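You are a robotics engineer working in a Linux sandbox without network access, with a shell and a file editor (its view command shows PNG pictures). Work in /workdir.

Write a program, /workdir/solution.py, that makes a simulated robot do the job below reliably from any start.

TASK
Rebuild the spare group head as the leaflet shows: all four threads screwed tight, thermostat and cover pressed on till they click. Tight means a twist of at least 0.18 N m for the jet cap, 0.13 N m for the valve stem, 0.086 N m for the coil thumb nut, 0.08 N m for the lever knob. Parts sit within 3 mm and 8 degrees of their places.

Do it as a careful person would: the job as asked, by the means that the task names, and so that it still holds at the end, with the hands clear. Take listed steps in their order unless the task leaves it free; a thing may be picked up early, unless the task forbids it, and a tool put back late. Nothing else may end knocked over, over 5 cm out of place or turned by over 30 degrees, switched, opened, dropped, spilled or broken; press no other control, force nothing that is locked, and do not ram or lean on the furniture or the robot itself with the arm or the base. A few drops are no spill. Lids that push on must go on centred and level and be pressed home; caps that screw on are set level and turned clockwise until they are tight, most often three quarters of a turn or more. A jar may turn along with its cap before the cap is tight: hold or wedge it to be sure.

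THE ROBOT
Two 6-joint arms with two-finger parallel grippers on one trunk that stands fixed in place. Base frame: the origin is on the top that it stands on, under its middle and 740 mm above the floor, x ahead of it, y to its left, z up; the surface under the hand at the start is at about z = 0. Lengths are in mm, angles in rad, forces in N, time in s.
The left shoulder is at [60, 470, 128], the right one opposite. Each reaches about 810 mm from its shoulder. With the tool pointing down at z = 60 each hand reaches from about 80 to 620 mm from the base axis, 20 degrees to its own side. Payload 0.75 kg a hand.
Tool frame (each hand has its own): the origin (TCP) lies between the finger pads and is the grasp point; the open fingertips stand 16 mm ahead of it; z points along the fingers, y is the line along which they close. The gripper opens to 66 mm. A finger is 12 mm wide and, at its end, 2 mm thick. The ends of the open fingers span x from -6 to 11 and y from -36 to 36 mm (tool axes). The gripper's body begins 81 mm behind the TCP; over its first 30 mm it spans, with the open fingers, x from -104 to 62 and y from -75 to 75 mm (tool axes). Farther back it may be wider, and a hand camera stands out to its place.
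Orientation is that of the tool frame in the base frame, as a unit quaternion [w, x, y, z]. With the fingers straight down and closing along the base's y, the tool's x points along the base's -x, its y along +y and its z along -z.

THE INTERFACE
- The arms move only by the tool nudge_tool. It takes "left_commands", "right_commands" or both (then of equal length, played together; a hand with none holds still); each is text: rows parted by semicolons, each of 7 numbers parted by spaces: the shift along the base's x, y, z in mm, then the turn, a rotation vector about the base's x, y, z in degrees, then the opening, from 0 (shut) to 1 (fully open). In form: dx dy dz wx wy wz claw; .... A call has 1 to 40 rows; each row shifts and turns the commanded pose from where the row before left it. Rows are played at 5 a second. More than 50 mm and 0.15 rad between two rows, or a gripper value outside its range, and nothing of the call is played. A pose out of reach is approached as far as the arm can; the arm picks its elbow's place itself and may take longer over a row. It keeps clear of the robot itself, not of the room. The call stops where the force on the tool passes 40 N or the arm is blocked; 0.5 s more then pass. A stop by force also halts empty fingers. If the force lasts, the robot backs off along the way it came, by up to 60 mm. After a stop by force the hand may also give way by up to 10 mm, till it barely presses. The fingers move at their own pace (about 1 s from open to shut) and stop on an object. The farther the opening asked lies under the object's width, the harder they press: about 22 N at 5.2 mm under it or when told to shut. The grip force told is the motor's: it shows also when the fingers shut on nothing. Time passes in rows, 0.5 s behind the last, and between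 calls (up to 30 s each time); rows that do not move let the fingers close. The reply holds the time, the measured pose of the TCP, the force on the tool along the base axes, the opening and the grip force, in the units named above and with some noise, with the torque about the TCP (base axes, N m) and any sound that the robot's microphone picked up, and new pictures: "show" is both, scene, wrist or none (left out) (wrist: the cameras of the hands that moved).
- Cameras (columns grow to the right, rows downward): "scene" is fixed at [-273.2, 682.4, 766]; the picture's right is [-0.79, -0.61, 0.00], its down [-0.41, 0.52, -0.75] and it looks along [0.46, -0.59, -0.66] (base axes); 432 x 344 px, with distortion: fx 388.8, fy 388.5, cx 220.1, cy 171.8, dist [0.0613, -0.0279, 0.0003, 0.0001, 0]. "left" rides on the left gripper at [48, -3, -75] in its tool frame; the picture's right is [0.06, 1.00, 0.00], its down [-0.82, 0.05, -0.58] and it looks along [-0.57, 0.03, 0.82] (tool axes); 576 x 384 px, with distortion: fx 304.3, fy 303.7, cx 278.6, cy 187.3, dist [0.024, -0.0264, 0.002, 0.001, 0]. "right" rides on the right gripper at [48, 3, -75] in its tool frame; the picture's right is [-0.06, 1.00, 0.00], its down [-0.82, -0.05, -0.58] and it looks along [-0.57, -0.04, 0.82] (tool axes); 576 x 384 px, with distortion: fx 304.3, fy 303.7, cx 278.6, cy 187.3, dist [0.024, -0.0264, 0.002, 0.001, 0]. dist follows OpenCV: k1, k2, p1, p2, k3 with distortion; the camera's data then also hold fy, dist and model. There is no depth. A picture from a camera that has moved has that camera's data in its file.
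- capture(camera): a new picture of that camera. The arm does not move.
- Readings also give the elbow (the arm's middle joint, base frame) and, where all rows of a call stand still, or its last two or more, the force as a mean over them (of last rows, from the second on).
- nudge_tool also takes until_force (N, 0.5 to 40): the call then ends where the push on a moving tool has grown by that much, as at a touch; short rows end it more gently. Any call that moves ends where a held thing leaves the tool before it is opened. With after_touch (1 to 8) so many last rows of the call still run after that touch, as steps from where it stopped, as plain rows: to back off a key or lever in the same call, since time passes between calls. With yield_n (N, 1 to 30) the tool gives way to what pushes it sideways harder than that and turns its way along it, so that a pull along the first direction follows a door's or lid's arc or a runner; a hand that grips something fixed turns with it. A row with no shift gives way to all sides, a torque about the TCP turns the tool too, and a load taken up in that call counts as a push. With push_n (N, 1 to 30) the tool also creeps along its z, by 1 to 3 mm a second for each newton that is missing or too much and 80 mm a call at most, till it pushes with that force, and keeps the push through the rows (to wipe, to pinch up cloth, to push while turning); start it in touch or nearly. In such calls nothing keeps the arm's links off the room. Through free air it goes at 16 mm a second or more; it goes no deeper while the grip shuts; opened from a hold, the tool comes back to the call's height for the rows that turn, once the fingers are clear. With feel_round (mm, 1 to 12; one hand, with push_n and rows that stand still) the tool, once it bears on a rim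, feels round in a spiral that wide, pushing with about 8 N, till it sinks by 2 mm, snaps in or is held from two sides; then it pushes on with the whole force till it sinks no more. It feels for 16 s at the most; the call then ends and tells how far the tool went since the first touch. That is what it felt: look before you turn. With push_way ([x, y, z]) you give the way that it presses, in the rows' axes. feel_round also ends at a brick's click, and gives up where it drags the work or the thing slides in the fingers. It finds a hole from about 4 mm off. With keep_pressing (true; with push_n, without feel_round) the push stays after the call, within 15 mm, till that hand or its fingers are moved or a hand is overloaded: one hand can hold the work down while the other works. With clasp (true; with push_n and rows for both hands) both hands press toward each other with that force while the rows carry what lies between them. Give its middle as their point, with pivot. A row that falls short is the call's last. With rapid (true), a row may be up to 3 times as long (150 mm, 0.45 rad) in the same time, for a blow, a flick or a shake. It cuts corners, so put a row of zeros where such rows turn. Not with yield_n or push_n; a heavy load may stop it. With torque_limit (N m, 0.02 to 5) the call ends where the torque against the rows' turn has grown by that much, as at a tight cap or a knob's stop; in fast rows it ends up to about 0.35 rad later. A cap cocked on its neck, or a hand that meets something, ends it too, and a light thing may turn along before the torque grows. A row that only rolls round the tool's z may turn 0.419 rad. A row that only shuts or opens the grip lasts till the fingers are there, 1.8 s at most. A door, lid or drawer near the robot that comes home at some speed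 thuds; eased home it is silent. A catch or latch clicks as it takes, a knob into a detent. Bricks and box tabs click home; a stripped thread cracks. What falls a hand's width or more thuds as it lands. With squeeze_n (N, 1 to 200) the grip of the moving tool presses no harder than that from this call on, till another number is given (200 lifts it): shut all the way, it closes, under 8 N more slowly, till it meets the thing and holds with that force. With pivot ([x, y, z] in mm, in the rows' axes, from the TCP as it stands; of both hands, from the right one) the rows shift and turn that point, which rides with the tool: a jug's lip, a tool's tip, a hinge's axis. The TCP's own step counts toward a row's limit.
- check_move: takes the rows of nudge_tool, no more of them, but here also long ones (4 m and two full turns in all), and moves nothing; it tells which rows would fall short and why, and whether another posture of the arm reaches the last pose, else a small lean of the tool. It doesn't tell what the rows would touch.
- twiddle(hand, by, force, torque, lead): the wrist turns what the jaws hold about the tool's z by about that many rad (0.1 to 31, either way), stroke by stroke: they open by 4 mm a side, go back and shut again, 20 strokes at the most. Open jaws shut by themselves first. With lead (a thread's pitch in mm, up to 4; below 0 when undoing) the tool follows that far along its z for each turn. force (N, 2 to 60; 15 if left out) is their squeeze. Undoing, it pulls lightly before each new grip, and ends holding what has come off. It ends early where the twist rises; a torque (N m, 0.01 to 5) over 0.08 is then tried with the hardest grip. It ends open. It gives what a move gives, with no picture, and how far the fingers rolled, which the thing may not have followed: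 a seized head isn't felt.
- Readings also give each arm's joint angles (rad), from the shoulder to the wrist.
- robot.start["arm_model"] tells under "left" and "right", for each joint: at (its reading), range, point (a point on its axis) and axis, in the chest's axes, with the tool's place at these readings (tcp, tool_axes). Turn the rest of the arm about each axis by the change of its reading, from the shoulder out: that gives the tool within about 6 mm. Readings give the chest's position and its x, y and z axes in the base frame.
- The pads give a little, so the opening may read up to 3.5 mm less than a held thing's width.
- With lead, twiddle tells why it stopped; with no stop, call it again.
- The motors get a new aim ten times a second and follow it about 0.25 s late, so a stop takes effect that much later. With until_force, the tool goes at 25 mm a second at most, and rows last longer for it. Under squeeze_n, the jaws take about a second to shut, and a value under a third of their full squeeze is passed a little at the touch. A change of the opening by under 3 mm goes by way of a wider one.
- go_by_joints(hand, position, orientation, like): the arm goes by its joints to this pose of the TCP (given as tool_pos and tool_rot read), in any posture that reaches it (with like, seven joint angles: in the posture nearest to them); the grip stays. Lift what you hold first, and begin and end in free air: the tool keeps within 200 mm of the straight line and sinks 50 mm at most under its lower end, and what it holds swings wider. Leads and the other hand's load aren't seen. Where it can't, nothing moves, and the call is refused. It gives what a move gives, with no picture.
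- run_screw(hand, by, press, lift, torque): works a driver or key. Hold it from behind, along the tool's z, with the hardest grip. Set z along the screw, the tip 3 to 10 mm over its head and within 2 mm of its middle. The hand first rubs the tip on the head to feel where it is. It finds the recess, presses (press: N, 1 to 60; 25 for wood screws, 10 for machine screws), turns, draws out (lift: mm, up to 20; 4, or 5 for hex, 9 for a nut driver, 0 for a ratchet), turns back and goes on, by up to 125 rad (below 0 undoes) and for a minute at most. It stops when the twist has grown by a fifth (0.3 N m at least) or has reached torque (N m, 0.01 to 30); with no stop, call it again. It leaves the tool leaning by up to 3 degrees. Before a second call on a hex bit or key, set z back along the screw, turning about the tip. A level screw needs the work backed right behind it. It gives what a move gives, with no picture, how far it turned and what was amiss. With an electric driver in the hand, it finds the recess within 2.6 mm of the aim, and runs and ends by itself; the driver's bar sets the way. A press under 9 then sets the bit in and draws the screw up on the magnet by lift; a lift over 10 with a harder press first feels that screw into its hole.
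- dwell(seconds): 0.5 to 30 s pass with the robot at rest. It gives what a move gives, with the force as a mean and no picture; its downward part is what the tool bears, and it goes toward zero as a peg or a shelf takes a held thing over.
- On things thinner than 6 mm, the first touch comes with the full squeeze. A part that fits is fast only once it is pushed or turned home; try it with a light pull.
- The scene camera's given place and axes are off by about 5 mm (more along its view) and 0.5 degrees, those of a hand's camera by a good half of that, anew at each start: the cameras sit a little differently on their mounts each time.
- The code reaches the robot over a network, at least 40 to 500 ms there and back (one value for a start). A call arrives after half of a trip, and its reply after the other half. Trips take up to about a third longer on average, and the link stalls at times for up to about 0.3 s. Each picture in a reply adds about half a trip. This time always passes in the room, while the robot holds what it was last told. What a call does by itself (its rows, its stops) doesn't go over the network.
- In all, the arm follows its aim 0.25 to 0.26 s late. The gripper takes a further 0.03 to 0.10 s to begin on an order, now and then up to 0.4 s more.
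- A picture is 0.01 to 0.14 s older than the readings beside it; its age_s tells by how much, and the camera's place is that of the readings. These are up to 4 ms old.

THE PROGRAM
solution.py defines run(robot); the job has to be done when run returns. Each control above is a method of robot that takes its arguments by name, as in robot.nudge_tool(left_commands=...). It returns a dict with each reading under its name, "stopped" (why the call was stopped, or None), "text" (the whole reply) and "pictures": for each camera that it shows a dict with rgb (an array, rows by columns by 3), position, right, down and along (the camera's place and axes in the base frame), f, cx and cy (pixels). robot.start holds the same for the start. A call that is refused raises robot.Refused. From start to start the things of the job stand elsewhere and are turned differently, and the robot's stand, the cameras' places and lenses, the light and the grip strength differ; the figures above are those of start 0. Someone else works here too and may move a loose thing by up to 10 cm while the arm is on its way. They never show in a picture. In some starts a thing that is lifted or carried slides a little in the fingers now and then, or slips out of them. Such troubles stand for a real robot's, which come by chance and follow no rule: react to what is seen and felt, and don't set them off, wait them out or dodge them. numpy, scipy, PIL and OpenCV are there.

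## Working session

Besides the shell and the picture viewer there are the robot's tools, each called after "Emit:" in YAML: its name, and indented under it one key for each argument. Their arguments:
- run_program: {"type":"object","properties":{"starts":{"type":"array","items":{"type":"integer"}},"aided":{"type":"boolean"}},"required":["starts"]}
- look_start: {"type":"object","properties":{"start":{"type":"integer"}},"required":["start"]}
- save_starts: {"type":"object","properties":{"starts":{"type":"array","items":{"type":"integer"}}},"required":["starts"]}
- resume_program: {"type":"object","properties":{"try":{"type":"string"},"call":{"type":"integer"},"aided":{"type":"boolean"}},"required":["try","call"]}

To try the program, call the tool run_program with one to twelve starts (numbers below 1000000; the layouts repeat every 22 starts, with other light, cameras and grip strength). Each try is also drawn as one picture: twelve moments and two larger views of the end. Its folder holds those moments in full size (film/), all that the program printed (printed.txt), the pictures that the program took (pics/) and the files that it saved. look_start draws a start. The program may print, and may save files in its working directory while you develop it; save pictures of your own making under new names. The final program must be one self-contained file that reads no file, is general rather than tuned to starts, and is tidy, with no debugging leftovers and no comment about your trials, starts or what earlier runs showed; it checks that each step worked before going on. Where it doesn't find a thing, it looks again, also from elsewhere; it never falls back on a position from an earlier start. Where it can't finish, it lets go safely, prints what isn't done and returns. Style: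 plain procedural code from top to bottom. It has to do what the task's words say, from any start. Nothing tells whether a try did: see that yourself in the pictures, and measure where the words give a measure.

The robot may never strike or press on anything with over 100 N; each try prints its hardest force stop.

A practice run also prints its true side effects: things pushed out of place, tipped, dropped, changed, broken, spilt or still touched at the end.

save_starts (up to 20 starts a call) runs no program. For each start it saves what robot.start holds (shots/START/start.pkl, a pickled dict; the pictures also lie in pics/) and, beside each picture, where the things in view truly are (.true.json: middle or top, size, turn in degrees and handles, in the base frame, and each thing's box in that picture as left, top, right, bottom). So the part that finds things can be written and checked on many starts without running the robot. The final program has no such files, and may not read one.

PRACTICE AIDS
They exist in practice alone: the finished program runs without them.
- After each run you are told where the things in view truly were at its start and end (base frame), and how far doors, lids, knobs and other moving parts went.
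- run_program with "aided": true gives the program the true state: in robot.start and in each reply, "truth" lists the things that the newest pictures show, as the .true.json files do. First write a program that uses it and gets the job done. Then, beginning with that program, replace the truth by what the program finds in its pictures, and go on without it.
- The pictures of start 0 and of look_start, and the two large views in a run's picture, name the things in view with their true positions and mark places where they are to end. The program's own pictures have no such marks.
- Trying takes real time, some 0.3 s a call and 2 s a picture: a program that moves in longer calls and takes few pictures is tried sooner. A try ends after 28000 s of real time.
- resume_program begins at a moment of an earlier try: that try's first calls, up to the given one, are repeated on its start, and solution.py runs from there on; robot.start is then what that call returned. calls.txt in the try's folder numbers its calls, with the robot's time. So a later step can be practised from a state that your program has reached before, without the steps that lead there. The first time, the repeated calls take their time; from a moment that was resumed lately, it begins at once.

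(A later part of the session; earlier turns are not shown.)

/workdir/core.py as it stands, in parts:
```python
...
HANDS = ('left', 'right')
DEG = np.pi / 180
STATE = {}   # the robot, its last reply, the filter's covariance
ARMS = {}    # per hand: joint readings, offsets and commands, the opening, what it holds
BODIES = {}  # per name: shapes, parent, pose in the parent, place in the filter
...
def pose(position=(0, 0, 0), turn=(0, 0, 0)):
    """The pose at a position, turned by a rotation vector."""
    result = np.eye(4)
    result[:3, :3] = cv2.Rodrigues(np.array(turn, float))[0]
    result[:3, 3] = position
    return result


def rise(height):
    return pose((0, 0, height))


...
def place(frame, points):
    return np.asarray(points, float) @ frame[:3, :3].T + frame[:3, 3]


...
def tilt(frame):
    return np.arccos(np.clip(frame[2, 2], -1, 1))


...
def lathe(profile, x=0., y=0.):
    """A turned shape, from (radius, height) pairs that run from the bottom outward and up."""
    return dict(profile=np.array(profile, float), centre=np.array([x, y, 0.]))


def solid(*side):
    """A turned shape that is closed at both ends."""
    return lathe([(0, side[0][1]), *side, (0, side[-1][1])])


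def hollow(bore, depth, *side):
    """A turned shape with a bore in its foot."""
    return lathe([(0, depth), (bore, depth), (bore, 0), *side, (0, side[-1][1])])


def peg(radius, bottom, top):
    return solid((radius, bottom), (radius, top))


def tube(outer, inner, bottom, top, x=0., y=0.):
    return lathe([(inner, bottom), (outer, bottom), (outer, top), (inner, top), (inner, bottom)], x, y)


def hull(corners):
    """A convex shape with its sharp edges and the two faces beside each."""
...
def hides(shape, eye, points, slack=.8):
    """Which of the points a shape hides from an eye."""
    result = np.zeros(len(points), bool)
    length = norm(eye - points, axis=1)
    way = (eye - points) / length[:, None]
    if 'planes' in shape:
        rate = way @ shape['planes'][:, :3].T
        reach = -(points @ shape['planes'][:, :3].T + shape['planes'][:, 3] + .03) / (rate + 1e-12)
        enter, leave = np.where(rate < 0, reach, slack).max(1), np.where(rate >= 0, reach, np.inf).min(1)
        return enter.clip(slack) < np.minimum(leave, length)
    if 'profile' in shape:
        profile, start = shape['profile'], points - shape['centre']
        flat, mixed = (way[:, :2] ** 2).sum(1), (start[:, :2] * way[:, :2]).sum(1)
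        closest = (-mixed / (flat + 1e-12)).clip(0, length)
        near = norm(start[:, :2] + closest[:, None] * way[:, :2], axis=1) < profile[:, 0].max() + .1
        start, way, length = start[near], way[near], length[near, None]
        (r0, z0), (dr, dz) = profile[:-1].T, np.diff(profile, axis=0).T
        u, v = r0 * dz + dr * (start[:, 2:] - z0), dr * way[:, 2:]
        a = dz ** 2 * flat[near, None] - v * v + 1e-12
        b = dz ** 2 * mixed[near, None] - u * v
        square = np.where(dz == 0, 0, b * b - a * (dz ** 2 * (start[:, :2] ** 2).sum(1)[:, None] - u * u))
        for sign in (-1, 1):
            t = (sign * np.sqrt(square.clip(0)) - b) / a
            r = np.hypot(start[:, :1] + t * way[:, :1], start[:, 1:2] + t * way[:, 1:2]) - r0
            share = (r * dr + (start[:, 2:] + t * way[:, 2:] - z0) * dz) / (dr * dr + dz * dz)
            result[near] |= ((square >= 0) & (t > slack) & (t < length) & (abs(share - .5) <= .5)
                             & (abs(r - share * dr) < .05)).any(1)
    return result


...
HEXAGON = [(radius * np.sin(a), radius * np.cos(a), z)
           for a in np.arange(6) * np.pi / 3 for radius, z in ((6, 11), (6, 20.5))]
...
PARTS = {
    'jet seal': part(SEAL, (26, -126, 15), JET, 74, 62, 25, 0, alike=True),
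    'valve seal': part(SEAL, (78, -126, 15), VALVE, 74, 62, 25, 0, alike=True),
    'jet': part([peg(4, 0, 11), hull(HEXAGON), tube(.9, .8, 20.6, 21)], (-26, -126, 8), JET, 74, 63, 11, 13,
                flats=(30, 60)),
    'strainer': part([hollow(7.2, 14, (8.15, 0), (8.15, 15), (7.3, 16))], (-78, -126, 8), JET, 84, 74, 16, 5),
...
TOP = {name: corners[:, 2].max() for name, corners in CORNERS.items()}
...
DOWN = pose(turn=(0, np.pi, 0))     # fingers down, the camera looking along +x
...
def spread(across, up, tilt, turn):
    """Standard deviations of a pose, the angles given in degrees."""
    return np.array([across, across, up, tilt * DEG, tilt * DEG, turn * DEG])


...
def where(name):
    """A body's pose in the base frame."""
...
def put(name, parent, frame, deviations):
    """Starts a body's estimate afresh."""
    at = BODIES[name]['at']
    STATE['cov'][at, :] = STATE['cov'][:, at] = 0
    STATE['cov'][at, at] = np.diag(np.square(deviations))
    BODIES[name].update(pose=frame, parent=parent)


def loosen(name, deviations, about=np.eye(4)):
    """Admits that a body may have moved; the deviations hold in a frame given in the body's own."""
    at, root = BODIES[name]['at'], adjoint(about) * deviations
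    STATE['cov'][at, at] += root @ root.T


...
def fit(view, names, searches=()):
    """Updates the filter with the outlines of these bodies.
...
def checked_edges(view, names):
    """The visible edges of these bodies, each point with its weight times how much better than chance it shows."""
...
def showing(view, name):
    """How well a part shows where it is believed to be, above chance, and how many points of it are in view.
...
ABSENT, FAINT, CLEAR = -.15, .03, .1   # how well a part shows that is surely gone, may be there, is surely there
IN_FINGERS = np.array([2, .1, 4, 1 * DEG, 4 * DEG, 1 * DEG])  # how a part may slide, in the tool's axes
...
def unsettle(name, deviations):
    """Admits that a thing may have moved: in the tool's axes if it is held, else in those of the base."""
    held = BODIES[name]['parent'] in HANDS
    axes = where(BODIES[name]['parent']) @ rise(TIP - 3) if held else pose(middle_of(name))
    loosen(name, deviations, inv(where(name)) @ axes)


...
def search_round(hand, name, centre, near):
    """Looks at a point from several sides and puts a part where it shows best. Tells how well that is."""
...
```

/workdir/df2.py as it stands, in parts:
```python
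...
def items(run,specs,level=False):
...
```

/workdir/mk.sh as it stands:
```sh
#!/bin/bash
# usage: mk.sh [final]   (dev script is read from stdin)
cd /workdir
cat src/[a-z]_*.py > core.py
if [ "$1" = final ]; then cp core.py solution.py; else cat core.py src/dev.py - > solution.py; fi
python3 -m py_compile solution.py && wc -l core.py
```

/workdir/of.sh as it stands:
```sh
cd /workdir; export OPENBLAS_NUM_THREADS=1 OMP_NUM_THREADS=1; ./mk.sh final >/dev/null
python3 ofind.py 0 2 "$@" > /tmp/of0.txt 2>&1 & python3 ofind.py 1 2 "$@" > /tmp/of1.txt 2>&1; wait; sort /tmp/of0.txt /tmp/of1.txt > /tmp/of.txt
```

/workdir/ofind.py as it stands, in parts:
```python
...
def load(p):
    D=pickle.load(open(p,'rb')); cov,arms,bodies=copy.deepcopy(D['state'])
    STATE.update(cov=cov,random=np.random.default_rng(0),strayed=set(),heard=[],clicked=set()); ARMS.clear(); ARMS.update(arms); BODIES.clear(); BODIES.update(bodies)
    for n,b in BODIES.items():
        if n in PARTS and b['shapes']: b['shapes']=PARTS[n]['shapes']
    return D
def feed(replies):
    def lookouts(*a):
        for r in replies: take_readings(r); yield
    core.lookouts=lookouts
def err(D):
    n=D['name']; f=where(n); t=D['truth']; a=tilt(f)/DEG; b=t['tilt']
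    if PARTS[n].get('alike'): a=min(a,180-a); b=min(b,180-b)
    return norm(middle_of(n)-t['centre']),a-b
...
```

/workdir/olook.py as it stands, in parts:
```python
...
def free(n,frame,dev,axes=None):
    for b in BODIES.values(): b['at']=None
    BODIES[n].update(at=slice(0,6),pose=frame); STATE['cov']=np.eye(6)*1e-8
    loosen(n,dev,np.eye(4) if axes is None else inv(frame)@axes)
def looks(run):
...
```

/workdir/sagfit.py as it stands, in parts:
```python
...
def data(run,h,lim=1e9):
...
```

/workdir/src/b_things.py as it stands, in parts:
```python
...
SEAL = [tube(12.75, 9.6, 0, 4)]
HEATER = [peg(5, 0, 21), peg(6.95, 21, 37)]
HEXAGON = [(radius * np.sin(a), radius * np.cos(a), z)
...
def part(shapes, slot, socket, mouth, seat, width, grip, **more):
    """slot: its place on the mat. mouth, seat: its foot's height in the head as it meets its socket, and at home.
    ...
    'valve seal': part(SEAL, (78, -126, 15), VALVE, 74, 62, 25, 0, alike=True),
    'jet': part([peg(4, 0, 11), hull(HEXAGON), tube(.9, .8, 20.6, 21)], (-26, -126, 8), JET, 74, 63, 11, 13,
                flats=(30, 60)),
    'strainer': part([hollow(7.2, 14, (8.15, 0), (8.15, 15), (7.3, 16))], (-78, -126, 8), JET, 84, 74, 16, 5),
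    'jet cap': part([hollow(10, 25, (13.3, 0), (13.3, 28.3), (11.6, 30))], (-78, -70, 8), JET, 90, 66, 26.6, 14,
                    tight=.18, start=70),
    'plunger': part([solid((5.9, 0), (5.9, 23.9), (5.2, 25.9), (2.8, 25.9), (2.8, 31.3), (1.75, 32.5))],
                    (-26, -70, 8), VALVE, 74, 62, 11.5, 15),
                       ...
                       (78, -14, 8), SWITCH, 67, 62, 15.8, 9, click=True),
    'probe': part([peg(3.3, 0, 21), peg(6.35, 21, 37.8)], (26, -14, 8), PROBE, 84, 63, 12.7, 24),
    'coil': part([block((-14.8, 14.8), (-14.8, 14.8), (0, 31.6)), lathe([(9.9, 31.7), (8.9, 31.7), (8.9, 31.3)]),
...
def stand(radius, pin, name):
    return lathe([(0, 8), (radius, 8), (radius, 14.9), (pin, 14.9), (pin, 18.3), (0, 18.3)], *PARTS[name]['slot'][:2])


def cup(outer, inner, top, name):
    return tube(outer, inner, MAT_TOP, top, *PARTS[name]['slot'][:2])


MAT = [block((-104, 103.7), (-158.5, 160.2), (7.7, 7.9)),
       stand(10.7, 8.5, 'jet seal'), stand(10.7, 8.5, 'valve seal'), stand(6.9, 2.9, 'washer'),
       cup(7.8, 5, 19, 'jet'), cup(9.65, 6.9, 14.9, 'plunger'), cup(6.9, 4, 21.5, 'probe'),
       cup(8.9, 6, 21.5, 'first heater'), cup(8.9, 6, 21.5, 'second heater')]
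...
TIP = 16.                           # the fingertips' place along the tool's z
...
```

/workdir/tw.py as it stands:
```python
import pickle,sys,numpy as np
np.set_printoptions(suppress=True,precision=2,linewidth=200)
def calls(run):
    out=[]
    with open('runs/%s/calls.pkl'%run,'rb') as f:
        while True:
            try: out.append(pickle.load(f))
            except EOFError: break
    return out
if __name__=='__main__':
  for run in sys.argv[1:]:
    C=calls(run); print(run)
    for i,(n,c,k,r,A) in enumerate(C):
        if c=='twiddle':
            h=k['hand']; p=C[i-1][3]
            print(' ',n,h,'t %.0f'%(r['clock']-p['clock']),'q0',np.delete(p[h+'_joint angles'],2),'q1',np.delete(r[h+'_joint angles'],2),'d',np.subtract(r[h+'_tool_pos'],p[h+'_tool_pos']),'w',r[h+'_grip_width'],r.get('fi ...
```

View /workdir/v/a.png

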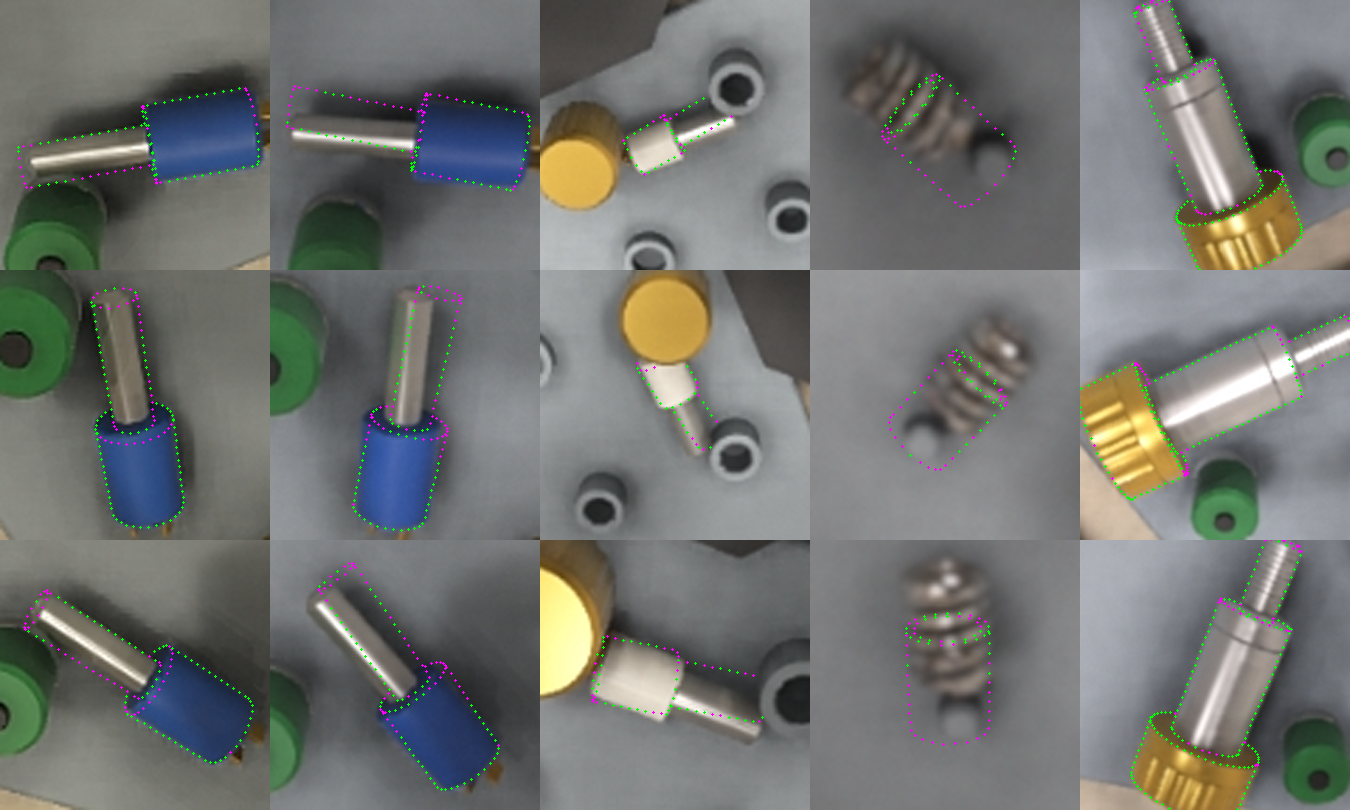

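```bash
cd /workdir; python3 - <<'E'
p='src/a_head.py'; s=open(p).read()
a="        start, way, length = start[near], way[near], length[near, None]\n"
s=s.replace(a,"        if not near.any():\n            return result\n"+a)
open(p,'w').write(s)
E
./mk.sh final >/dev/null
cat > dim3.py <<'E'
import ofind,core,glob,sys
from core import *
np.set_printoptions(suppress=True,precision=2)
def spring(R,r,H,n=4):
    z=np.linspace(0,H,2*n); return [tube(R,r,a,b) for a,b in zip(z[::2],z[1::2])]
M={'probe':(lambda r,h,R,H,b:[solid((r-.6,0),(r,1.5),(r,h)),solid((R-b,h),(R,h+1.5),(R,H-1.5),(R-b,H))],[2.6,21,6.35,37.8,.4]),
 'heater':(lambda r,h,R,H,b:[solid((r-.6,0),(r,1.5),(r,h)),solid((R-b,h),(R,h+1.5),(R,H-1.5),(R-b,H))],[3.5,21,6.95,37,.4]),
 'plunger':(lambda R,b:[solid((R-b,0),(R,1.5),(R,23.9),(5.2,25.9),(2.8,25.9),(2.8,31.3),(1.75,32.5))],[5.9,.3]),
 'cap':(lambda r,R:[hollow(r,25,(R,0),(R,28.3),(11.6,30))],[10,13.3]),
 'jet':(lambda r,h:[peg(r,0,h),hull([(x,y,z if z>15 else h) for x,y,z in HEXAGON]),tube(.9,.8,20.6,21)],[4,11]),
 'spring':(lambda R,r,H:spring(R,r,H,5),[4.95,4,13])}
for key in sys.argv[1:]:
    make,x=M[key]; x=np.array(x,float); data=[]
    for p in glob.glob('runs/021_start*/drop_*%s.pkl'%key):
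        D=ofind.load(p); n=D['name']
        if D.get('truth',{}).get('tilt',0)<45: continue
        PARTS[n]['shapes']=make(*x); V=[]; ref=core.refine
        def refine(name,views,*a): V[:]=views; return ref(name,views,*a)
        core.refine=refine; ofind.feed(D['near']); q=search_round(D['hand'],n,np.array(D['truth']['centre'],float),True); core.refine=ref
        print(p,round(q,2),np.array(ofind.err(D)))
        data.append((n,list(V),where(n),STATE['cov'].copy(),{a:dict(b,shapes=b['shapes'] if a in(n,'mat') else []) for a,b in BODIES.items()},{h:dict(a) for h,a in ARMS.items()}))
    def score(shapes):
        out=[]
        for n,V,f,cov,B,A in data:
            BODIES.update({a:dict(b) for a,b in B.items()}); ARMS.update({h:dict(a) for h,a in A.items()}); STATE['cov']=cov.copy(); BODIES[n]['shapes']=shapes
            put(n,None,f,np.full(6,1e-4)); unsettle(n,spread(.5,.5,2,2))
            for v in V+V: ARMS['left']['angles']=v['angles']; r=fit(v,[n]); out.append(r[n][0])
        return np.mean(np.reshape(out,(-1,6))[:,3:],1)
    print(key,'start',score(make(*x))); best=score(make(*x)).mean()
    for step in(.3,.15):
        for i in range(len(x)):
            for sg in(1,-1):
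                k=0
                while k<4:
                    y=x.copy(); y[i]+=sg*step*(2 if x[i]>12 else 1); s=score(make(*y)).mean()
                    if s<=best+.001: break
                    x,best=y,s; k+=1
                if k: break
    print(key,x,score(make(*x)),flush=True)
E
ls runs/021_start2[49]/drop* | head -3; export OPENBLAS_NUM_THREADS=1; (timeout 560 python3 dim3.py probe jet spring > /tmp/d1.txt 2>&1 &  timeout 560 python3 dim3.py heater plunger cap > /tmp/d2.txt 2>&1; wait); cat /tmp/d1.txt /tmp/d2.txt | sed 's/runs.021_//'
```

```text
runs/021_start24/drop_first_heater.pkl
runs/021_start24/drop_jacket.pkl
runs/021_start24/drop_jet_cap.pkl
start23/drop_probe.pkl 0.29 [ 3.08 -0.92]
start24/drop_probe.pkl 0.17 [ 3.82 -4.39]
start33/drop_probe.pkl 0.26 [ 3.9  -1.56]
start32/drop_probe.pkl 0.21 [ 2.49 -1.58]
probe start [0.75 0.7  0.69 0.69]
probe [ 2.75 20.1   6.35 37.8   0.4 ] [0.78 0.73 0.7  0.73]
start22/drop_jet.pkl 0.26 [ 1.64 -1.66]
jet start [0.73]
jet [ 3.7 10.7] [0.74]
start29/drop_spring.pkl -0.07 [  3.86 -39.74]
spring start [0.36]
spring [ 5.4  3.1 13. ] [0.39]
start27/drop_first_heater.pkl 0.24 [ 7.76 -2.03]
start31/drop_first_heater.pkl 0.16 [ 0.69 -0.99]
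heater start [0.71 0.61]
heater [ 3.5  21.    6.65 37.    0.4 ] [0.72 0.61]
start27/drop_plunger.pkl 0.22 [ 7.62 -1.81]
plunger start [0.72]
plunger [5.75 1.2 ] [0.74]
start24/drop_jet_cap.pkl 0.37 [4.98 0.2 ]
cap start [0.82]
cap [10.  13.3] [0.82]
```

```bash
cd /workdir; python3 - <<'E'
p='src/b_things.py'; s=open(p).read()
def rep(a,b):
    global s
    assert s.count(a)==1,(a,s.count(a)); s=s.replace(a,b)
rep("HEATER = [peg(5, 0, 21), peg(6.95, 21, 37)]","HEATER = [solid((2.9, 0), (3.5, 1.5), (3.5, 21)), solid((6.5, 21), (6.9, 22.5), (6.9, 37))]")
rep("part([peg(3.3, 0, 21), peg(6.35, 21, 37.8)], (26, -14, 8)","part([solid((2.1, 0), (2.7, 1.5), (2.7, 20.5)), solid((6, 20.5), (6.35, 22), (6.35, 37.8))],\n                  (26, -14, 8)")
rep("solid((5.9, 0), (5.9, 23.9)","solid((4.9, 0), (5.85, 1.5), (5.85, 23.9)")
rep("peg(4, 0, 11), hull","peg(3.8, 0, 11), hull")
open(p,'w').write(s)
E
./mk.sh final >/dev/null; cat > t5.py <<'E'
from olook import *
fs=[f for d,step,k,f in looks('022') if step==('pick','valve stem') and k==0][:8]+[f for d,step,k,f in looks('022') if step==('pick','probe') and k==0][:8]
R=np.arange(1.7,3.5,.3); Z=np.arange(11,22,1.); S=np.zeros((len(R),len(Z))); c=0
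for f in fs:
    D,view=load(f)
    for n in list(BODIES):
        if n in PARTS: del BODIES[n]
    BODIES['pin']=dict(pose=D['poses']['mat']@pose((26,-70,0)),shapes=[],parent=None,at=None)
    for i,r in enumerate(R):
        for j,z in enumerate(Z):
            BODIES['pin']['shapes']=[peg(r,8,z)]; BODIES['mat']['shapes']=BODIES['head']['shapes']=[]; e=checked_edges(view,['pin']); S[i,j]+=e['gain'].sum()/(e['weight'].sum()+1)
print(R,Z); print((S/len(fs)*100).round().astype(int))
E
OPENBLAS_NUM_THREADS=1 python3 t5.py
```

```text
[1.7 2.  2.3 2.6 2.9 3.2] [11. 12. 13. 14. 15. 16. 17. 18. 19. 20. 21.]
[[ -8  -8  -3   3   5   3  -1  -3  -5  -6  -7]
 [ -3  -1   4   8   6   4   1  -2  -4  -5  -6]
 [  4   7  10   8   5   3   0  -3  -5  -6  -7]
 [ 13  13  13   9   8   4   0  -2  -4  -5  -6]
 [ 16  11  10   9   6   2  -2  -4  -5  -6  -7]
 [  8   3   0  -1  -3  -7  -9 -10 -11 -12 -13]]
```

```bash
cd /workdir; python3 - <<'E'
p='src/b_things.py'; s=open(p).read()
a="stand(6.9, 2.9, 'washer'),\n"
assert a in s
s=s.replace(a,a+"       cup(2.4, .1, 13.5, 'spring'),\n")
s=s.replace("       cup(2.4, .1, 13.5, 'spring'),\n","       lathe([(0, 8), (2.4, 8), (2.4, 13.5), (0, 13.5)], *PARTS['spring']['slot'][:2]),\n")
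open(p,'w').write(s)
E
./mk.sh final >/dev/null; cat > t6.py <<'E'
from olook import *
import collections
R=collections.defaultdict(list); rng=np.random.default_rng(1); part=int(sys.argv[1])
for d,step,k,f in looks('022'):
    if d[-2:] in('t5','t8') or step[0]!='insert' or k>1 or list(PARTS).index(step[1])%2!=part or (d[-2:]=='12' and step[1]=='strainer' and k): continue
    D,view=load(f); n=step[1]; axes=where(view['hand'])@rise(TIP-3)
    free(n,where(n),spread(.3,.3,.5,0)); fit(view,[n]); true=where(n); res=[]
    for slide in(0,1):
        start=true
        if slide: start=axes@pose((rng.normal()*1.5,0,-rng.uniform(2,7)),(0,rng.normal()*3*DEG,0))@inv(axes)@true
        free(n,start,spread(.3,.3,.7,0)); fit(view,[n],[n]); q=showing(view,n)[0]; tight=where(n)
        loosen(n,IN_FINGERS,inv(where(n))@axes); fit(view,[n],[n]); o=showing(view,n)[0]
        e=lambda p:norm(p[:3,3]-true[:3,3])
        res+=[q,o,e(tight),e(where(n))]
    R[n].append(res)
for n,r in R.items():
    r=np.array(r); acc=lambda q,o:o>np.maximum(q+.12,FAINT); a=acc(r[:,0],r[:,1]); b=acc(r[:,4],r[:,5]); fin=np.where(b,r[:,7],r[:,6])
    print('%-13s'%n,len(r),'tight min %.2f'%r[:,0].min(),'accepted',r[a][:,[0,1,3]].round(2).tolist(),'max wrong gain %.2f'%(r[:,1]-r[:,0])[r[:,3]>1.5].max(initial=-1),'| slid: err>1.5:',(fin>1.5).sum(),'of which loose right',((fin>1.5)&(r[:,7]<1.5)).sum(),'loose wrong',(b&(fin>1.5)).sum())
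E
export OPENBLAS_NUM_THREADS=1; (timeout 560 python3 t6.py 0 > /tmp/d1.txt 2>&1 &  timeout 560 python3 t6.py 1 > /tmp/d2.txt 2>&1; wait); cat /tmp/d1.txt /tmp/d2.txt
```

```text
jet seal      20 tight min 0.18 accepted [] max wrong gain 0.03 | slid: err>1.5: 1 of which loose right 1 loose wrong 0
jet           20 tight min 0.03 accepted [] max wrong gain 0.08 | slid: err>1.5: 15 of which loose right 5 loose wrong 7
jet cap       20 tight min 0.14 accepted [] max wrong gain 0.11 | slid: err>1.5: 12 of which loose right 1 loose wrong 5
spring        20 tight min 0.04 accepted [] max wrong gain 0.09 | slid: err>1.5: 16 of which loose right 2 loose wrong 9
first heater  20 tight min -0.01 accepted [[0.04, 0.18, 2.17]] max wrong gain 0.14 | slid: err>1.5: 20 of which loose right 1 loose wrong 6
thermostat    24 tight min 0.05 accepted [[0.05, 0.23, 5.45]] max wrong gain 0.17 | slid: err>1.5: 19 of which loose right 2 loose wrong 14
coil          20 tight min 0.19 accepted [] max wrong gain -1.00 | slid: err>1.5: 0 of which loose right 0 loose wrong 0
thumb nut     20 tight min 0.05 accepted [] max wrong gain 0.03 | slid: err>1.5: 2 of which loose right 1 loose wrong 1
lever knob    20 tight min 0.11 accepted [] max wrong gain -1.00 | slid: err>1.5: 4 of which loose right 3 loose wrong 1
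valve seal    20 tight min 0.13 accepted [] max wrong gain 0.07 | slid: err>1.5: 4 of which loose right 2 loose wrong 2
strainer      19 tight min -0.08 accepted [[0.01, 0.19, 5.03]] max wrong gain 0.17 | slid: err>1.5: 15 of which loose right 2 loose wrong 8
plunger       23 tight min -0.13 accepted [] max wrong gain 0.13 | slid: err>1.5: 17 of which loose right 2 loose wrong 3
valve stem    20 tight min 0.20 accepted [] max wrong gain -1.00 | slid: err>1.5: 1 of which loose right 1 loose wrong 0
second heater 20 tight min 0.10 accepted [[0.1, 0.23, 2.65]] max wrong gain 0.14 | slid: err>1.5: 19 of which loose right 2 loose wrong 12
probe         20 tight min 0.19 accepted [] max wrong gain -0.08 | slid: err>1.5: 16 of which loose right 6 loose wrong 9
washer        20 tight min 0.14 accepted [] max wrong gain 0.08 | slid: err>1.5: 17 of which loose right 1 loose wrong 8
jacket        20 tight min 0.11 accepted [[0.25, 0.47, 2.71]] max wrong gain 0.22 | slid: err>1.5: 12 of which loose right 2 loose wrong 5
cover         20 tight min 0.09 accepted [] max wrong gain -1.00 | slid: err>1.5: 1 of which loose right 0 loose wrong 1
```

```bash
cd /workdir; cat slides.py | head -20; python3 slides.py 017 018 022 2>&1 | tail -15 | cut -c1-200
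```

```text
# true movement of held parts in the tool frame between consecutive looks / pick
import sys,glob,pickle,collections,numpy as np
from core import *
from tw import calls
for run in sys.argv[1:]:
  for d in sorted(glob.glob('runs/%s_start*'%run)):
    C={c[0]:c for c in calls(d[5:])}; out=[]
    for p in sorted(glob.glob(d+'/look*.pkl')):
        L=pickle.load(open(p,'rb')); n=L['part']
        if not n or L['parents'].get(n) not in HANDS or 'head' not in L['names'] or L['call'] not in C: continue
        T=C[L['call']][3].get('truth')
        if not T: continue
        T=T['things'] if isinstance(T,dict) else T
        H=[x for x in T if x['name']=='spare group head']
        if not H: continue
        P=L['poses']; Hf=pose((*H[0]['centre'][:2],0),(0,0,H[0]['yaw']*DEG))@pose((-19,0,0)); Hi=inv(P['head'])
        est=place(Hi@P[n],(0,0,top_of(n)/2)); c=min(T,key=lambda x:norm(place(inv(Hf),x['centre'])-est))
        if n.split()[-1] not in c['name'] : continue
        e=place(inv(Hf),c['centre'])-est; h=L['parents'][n]
        g=(inv(P[h])@P[n]@rise(PARTS[n]['grip']+3))[:3,3]+(inv(P[h])@P['head'])[:3,:3]@e
Traceback (most recent call last):
  File "/workdir/slides.py", line 17, in <module>
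    est=place(Hi@P[n],(0,0,top_of(n)/2)); c=min(T,key=lambda x:norm(place(inv(Hf),x['centre'])-est))
                           ^^^^^^
NameError: name 'top_of' is not defined
```

```bash
cd /workdir; cat > slides.py <<'E'
# true place of held parts (middle, in the tool frame) at each look over the head, against the nominal grasp estimate at the first look
import sys,glob,pickle,collections,numpy as np,re
from core import *
from tw import calls
np.set_printoptions(suppress=True,precision=1,linewidth=200)
N=0; ALL=[]
for run in sys.argv[1:]:
  for d in sorted(glob.glob('runs/%s_start*'%run)):
    C={c[0]:c for c in calls(d[5:])}; prev=None
    for p in sorted(glob.glob(d+'/look*.pkl')):
        L=pickle.load(open(p,'rb')); n=L['part']
        if not n or L['parents'].get(n) not in HANDS: prev=None; continue
        if 'head' not in L['names'] or L['call'] not in C: continue
        T=C[L['call']][3].get('truth')
        if not T: continue
        T=T['things'] if isinstance(T,dict) else T
        H=[x for x in T if x['name']=='spare group head']
        if not H: continue
        P=L['poses']; Hf=pose((*H[0]['centre'][:2],0),(0,0,H[0]['yaw']*DEG))@pose((-19,0,0)); Hi=inv(P['head'])
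        est=place(Hi@P[n],(0,0,TOP[n]/2)); c=min(T,key=lambda x:norm(place(inv(Hf),x['centre'])-est))
        if n.split()[-1] not in c['name'] : continue
        e=place(inv(Hf),c['centre'])-est; h=L['parents'][n]; R=(inv(P[h])@P['head'])[:3,:3]
        g=(inv(P[h])@P[n]@rise(TOP[n]/2))[:3,3]+R@e
        N+=1; ALL.append(e)
        if prev is None:
            if norm(e)>3.2 or c['tilt']>5: print(d[5:],n,'first look: true-est in tool',R@e,'tilt',c['tilt'],'lean %.0f'%(tilt(P[h]@DOWN)/DEG))
        elif norm(g-prev)>3.2: print(d[5:],n,'later: moved in tool',g-prev,'tilt',c['tilt'],'lean %.0f'%(tilt(P[h]@DOWN)/DEG))
        prev=g
print(N,np.std(ALL,0))
E
python3 slides.py 017 018 022 2>&1 | tail -32 | cut -c1-130
```

```text
017_start0 first heater first look: true-est in tool [-0.6 -0.5  7.9] tilt 2 lean 12
017_start2 washer later: moved in tool [ 1.3  0.6 -9.3] tilt 33 lean 1
017_start3 valve stem later: moved in tool [ 5.4 -1.1 -0.2] tilt 12 lean 0
017_start5 jet seal first look: true-est in tool [ 0.1 -0.3 -1.2] tilt 6 lean 1
018_start10 spring first look: true-est in tool [-0.8  0.3  1.4] tilt 16 lean 0
018_start2 strainer first look: true-est in tool [-0.5 -0.1  0.7] tilt 10 lean 1
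018_start3 spring first look: true-est in tool [-2.9 -0.4  4.6] tilt 6 lean 1
018_start4 spring first look: true-est in tool [-1.6  0.4  2.2] tilt 7 lean 1
018_start5 spring first look: true-est in tool [0.6 0.7 0. ] tilt 14 lean 0
018_start6 valve seal first look: true-est in tool [-0.1 -1.2 -1.7] tilt 6 lean 1
018_start7 jet first look: true-est in tool [ 0.7 -1.  -2.5] tilt 6 lean 0
018_start7 jacket first look: true-est in tool [3.1 0.1 0.9] tilt 1 lean 1
018_start9 jacket first look: true-est in tool [ 3.8 -0.7  2.1] tilt 2 lean 1
022_start12 thermostat first look: true-est in tool [0.2 0.6 3.9] tilt 3 lean 1
022_start13 coil first look: true-est in tool [-0.6 -1.4 -0.2] tilt 180 lean 45
022_start18 plunger first look: true-est in tool [-2.   1.2 -1.7] tilt 22 lean 0
022_start18 plunger first look: true-est in tool [-2.8 -0.4 -0.5] tilt 13 lean 0
022_start19 jacket first look: true-est in tool [3.1 0.5 1.2] tilt 2 lean 2
022_start5 valve stem first look: true-est in tool [-1.2 -0.5  3.9] tilt 0 lean 1
1425 [0.7 0.5 1. ]
```

```bash
cd /workdir && wc -l src/*.py && cat mk.sh && ls runs | tail -15
```

```text
  188 src/a_head.py
  158 src/b_things.py
  123 src/c_filter.py
  207 src/d_vision.py
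  103 src/dev.py
  318 src/e_motion.py
  228 src/f_find.py
  400 src/g_job.py
 1725 total
#!/bin/bash
# usage: mk.sh [final]   (dev script is read from stdin)
cd /workdir
cat src/[a-z]_*.py > core.py
if [ "$1" = final ]; then cp core.py solution.py; else cat core.py src/dev.py - > solution.py; fi
python3 -m py_compile solution.py && wc -l core.py
021_start31
021_start32
021_start33
022_start10
022_start12
022_start13
022_start14
022_start15
022_start16
022_start17
022_start18
022_start19
022_start4
022_start5
022_start8
```

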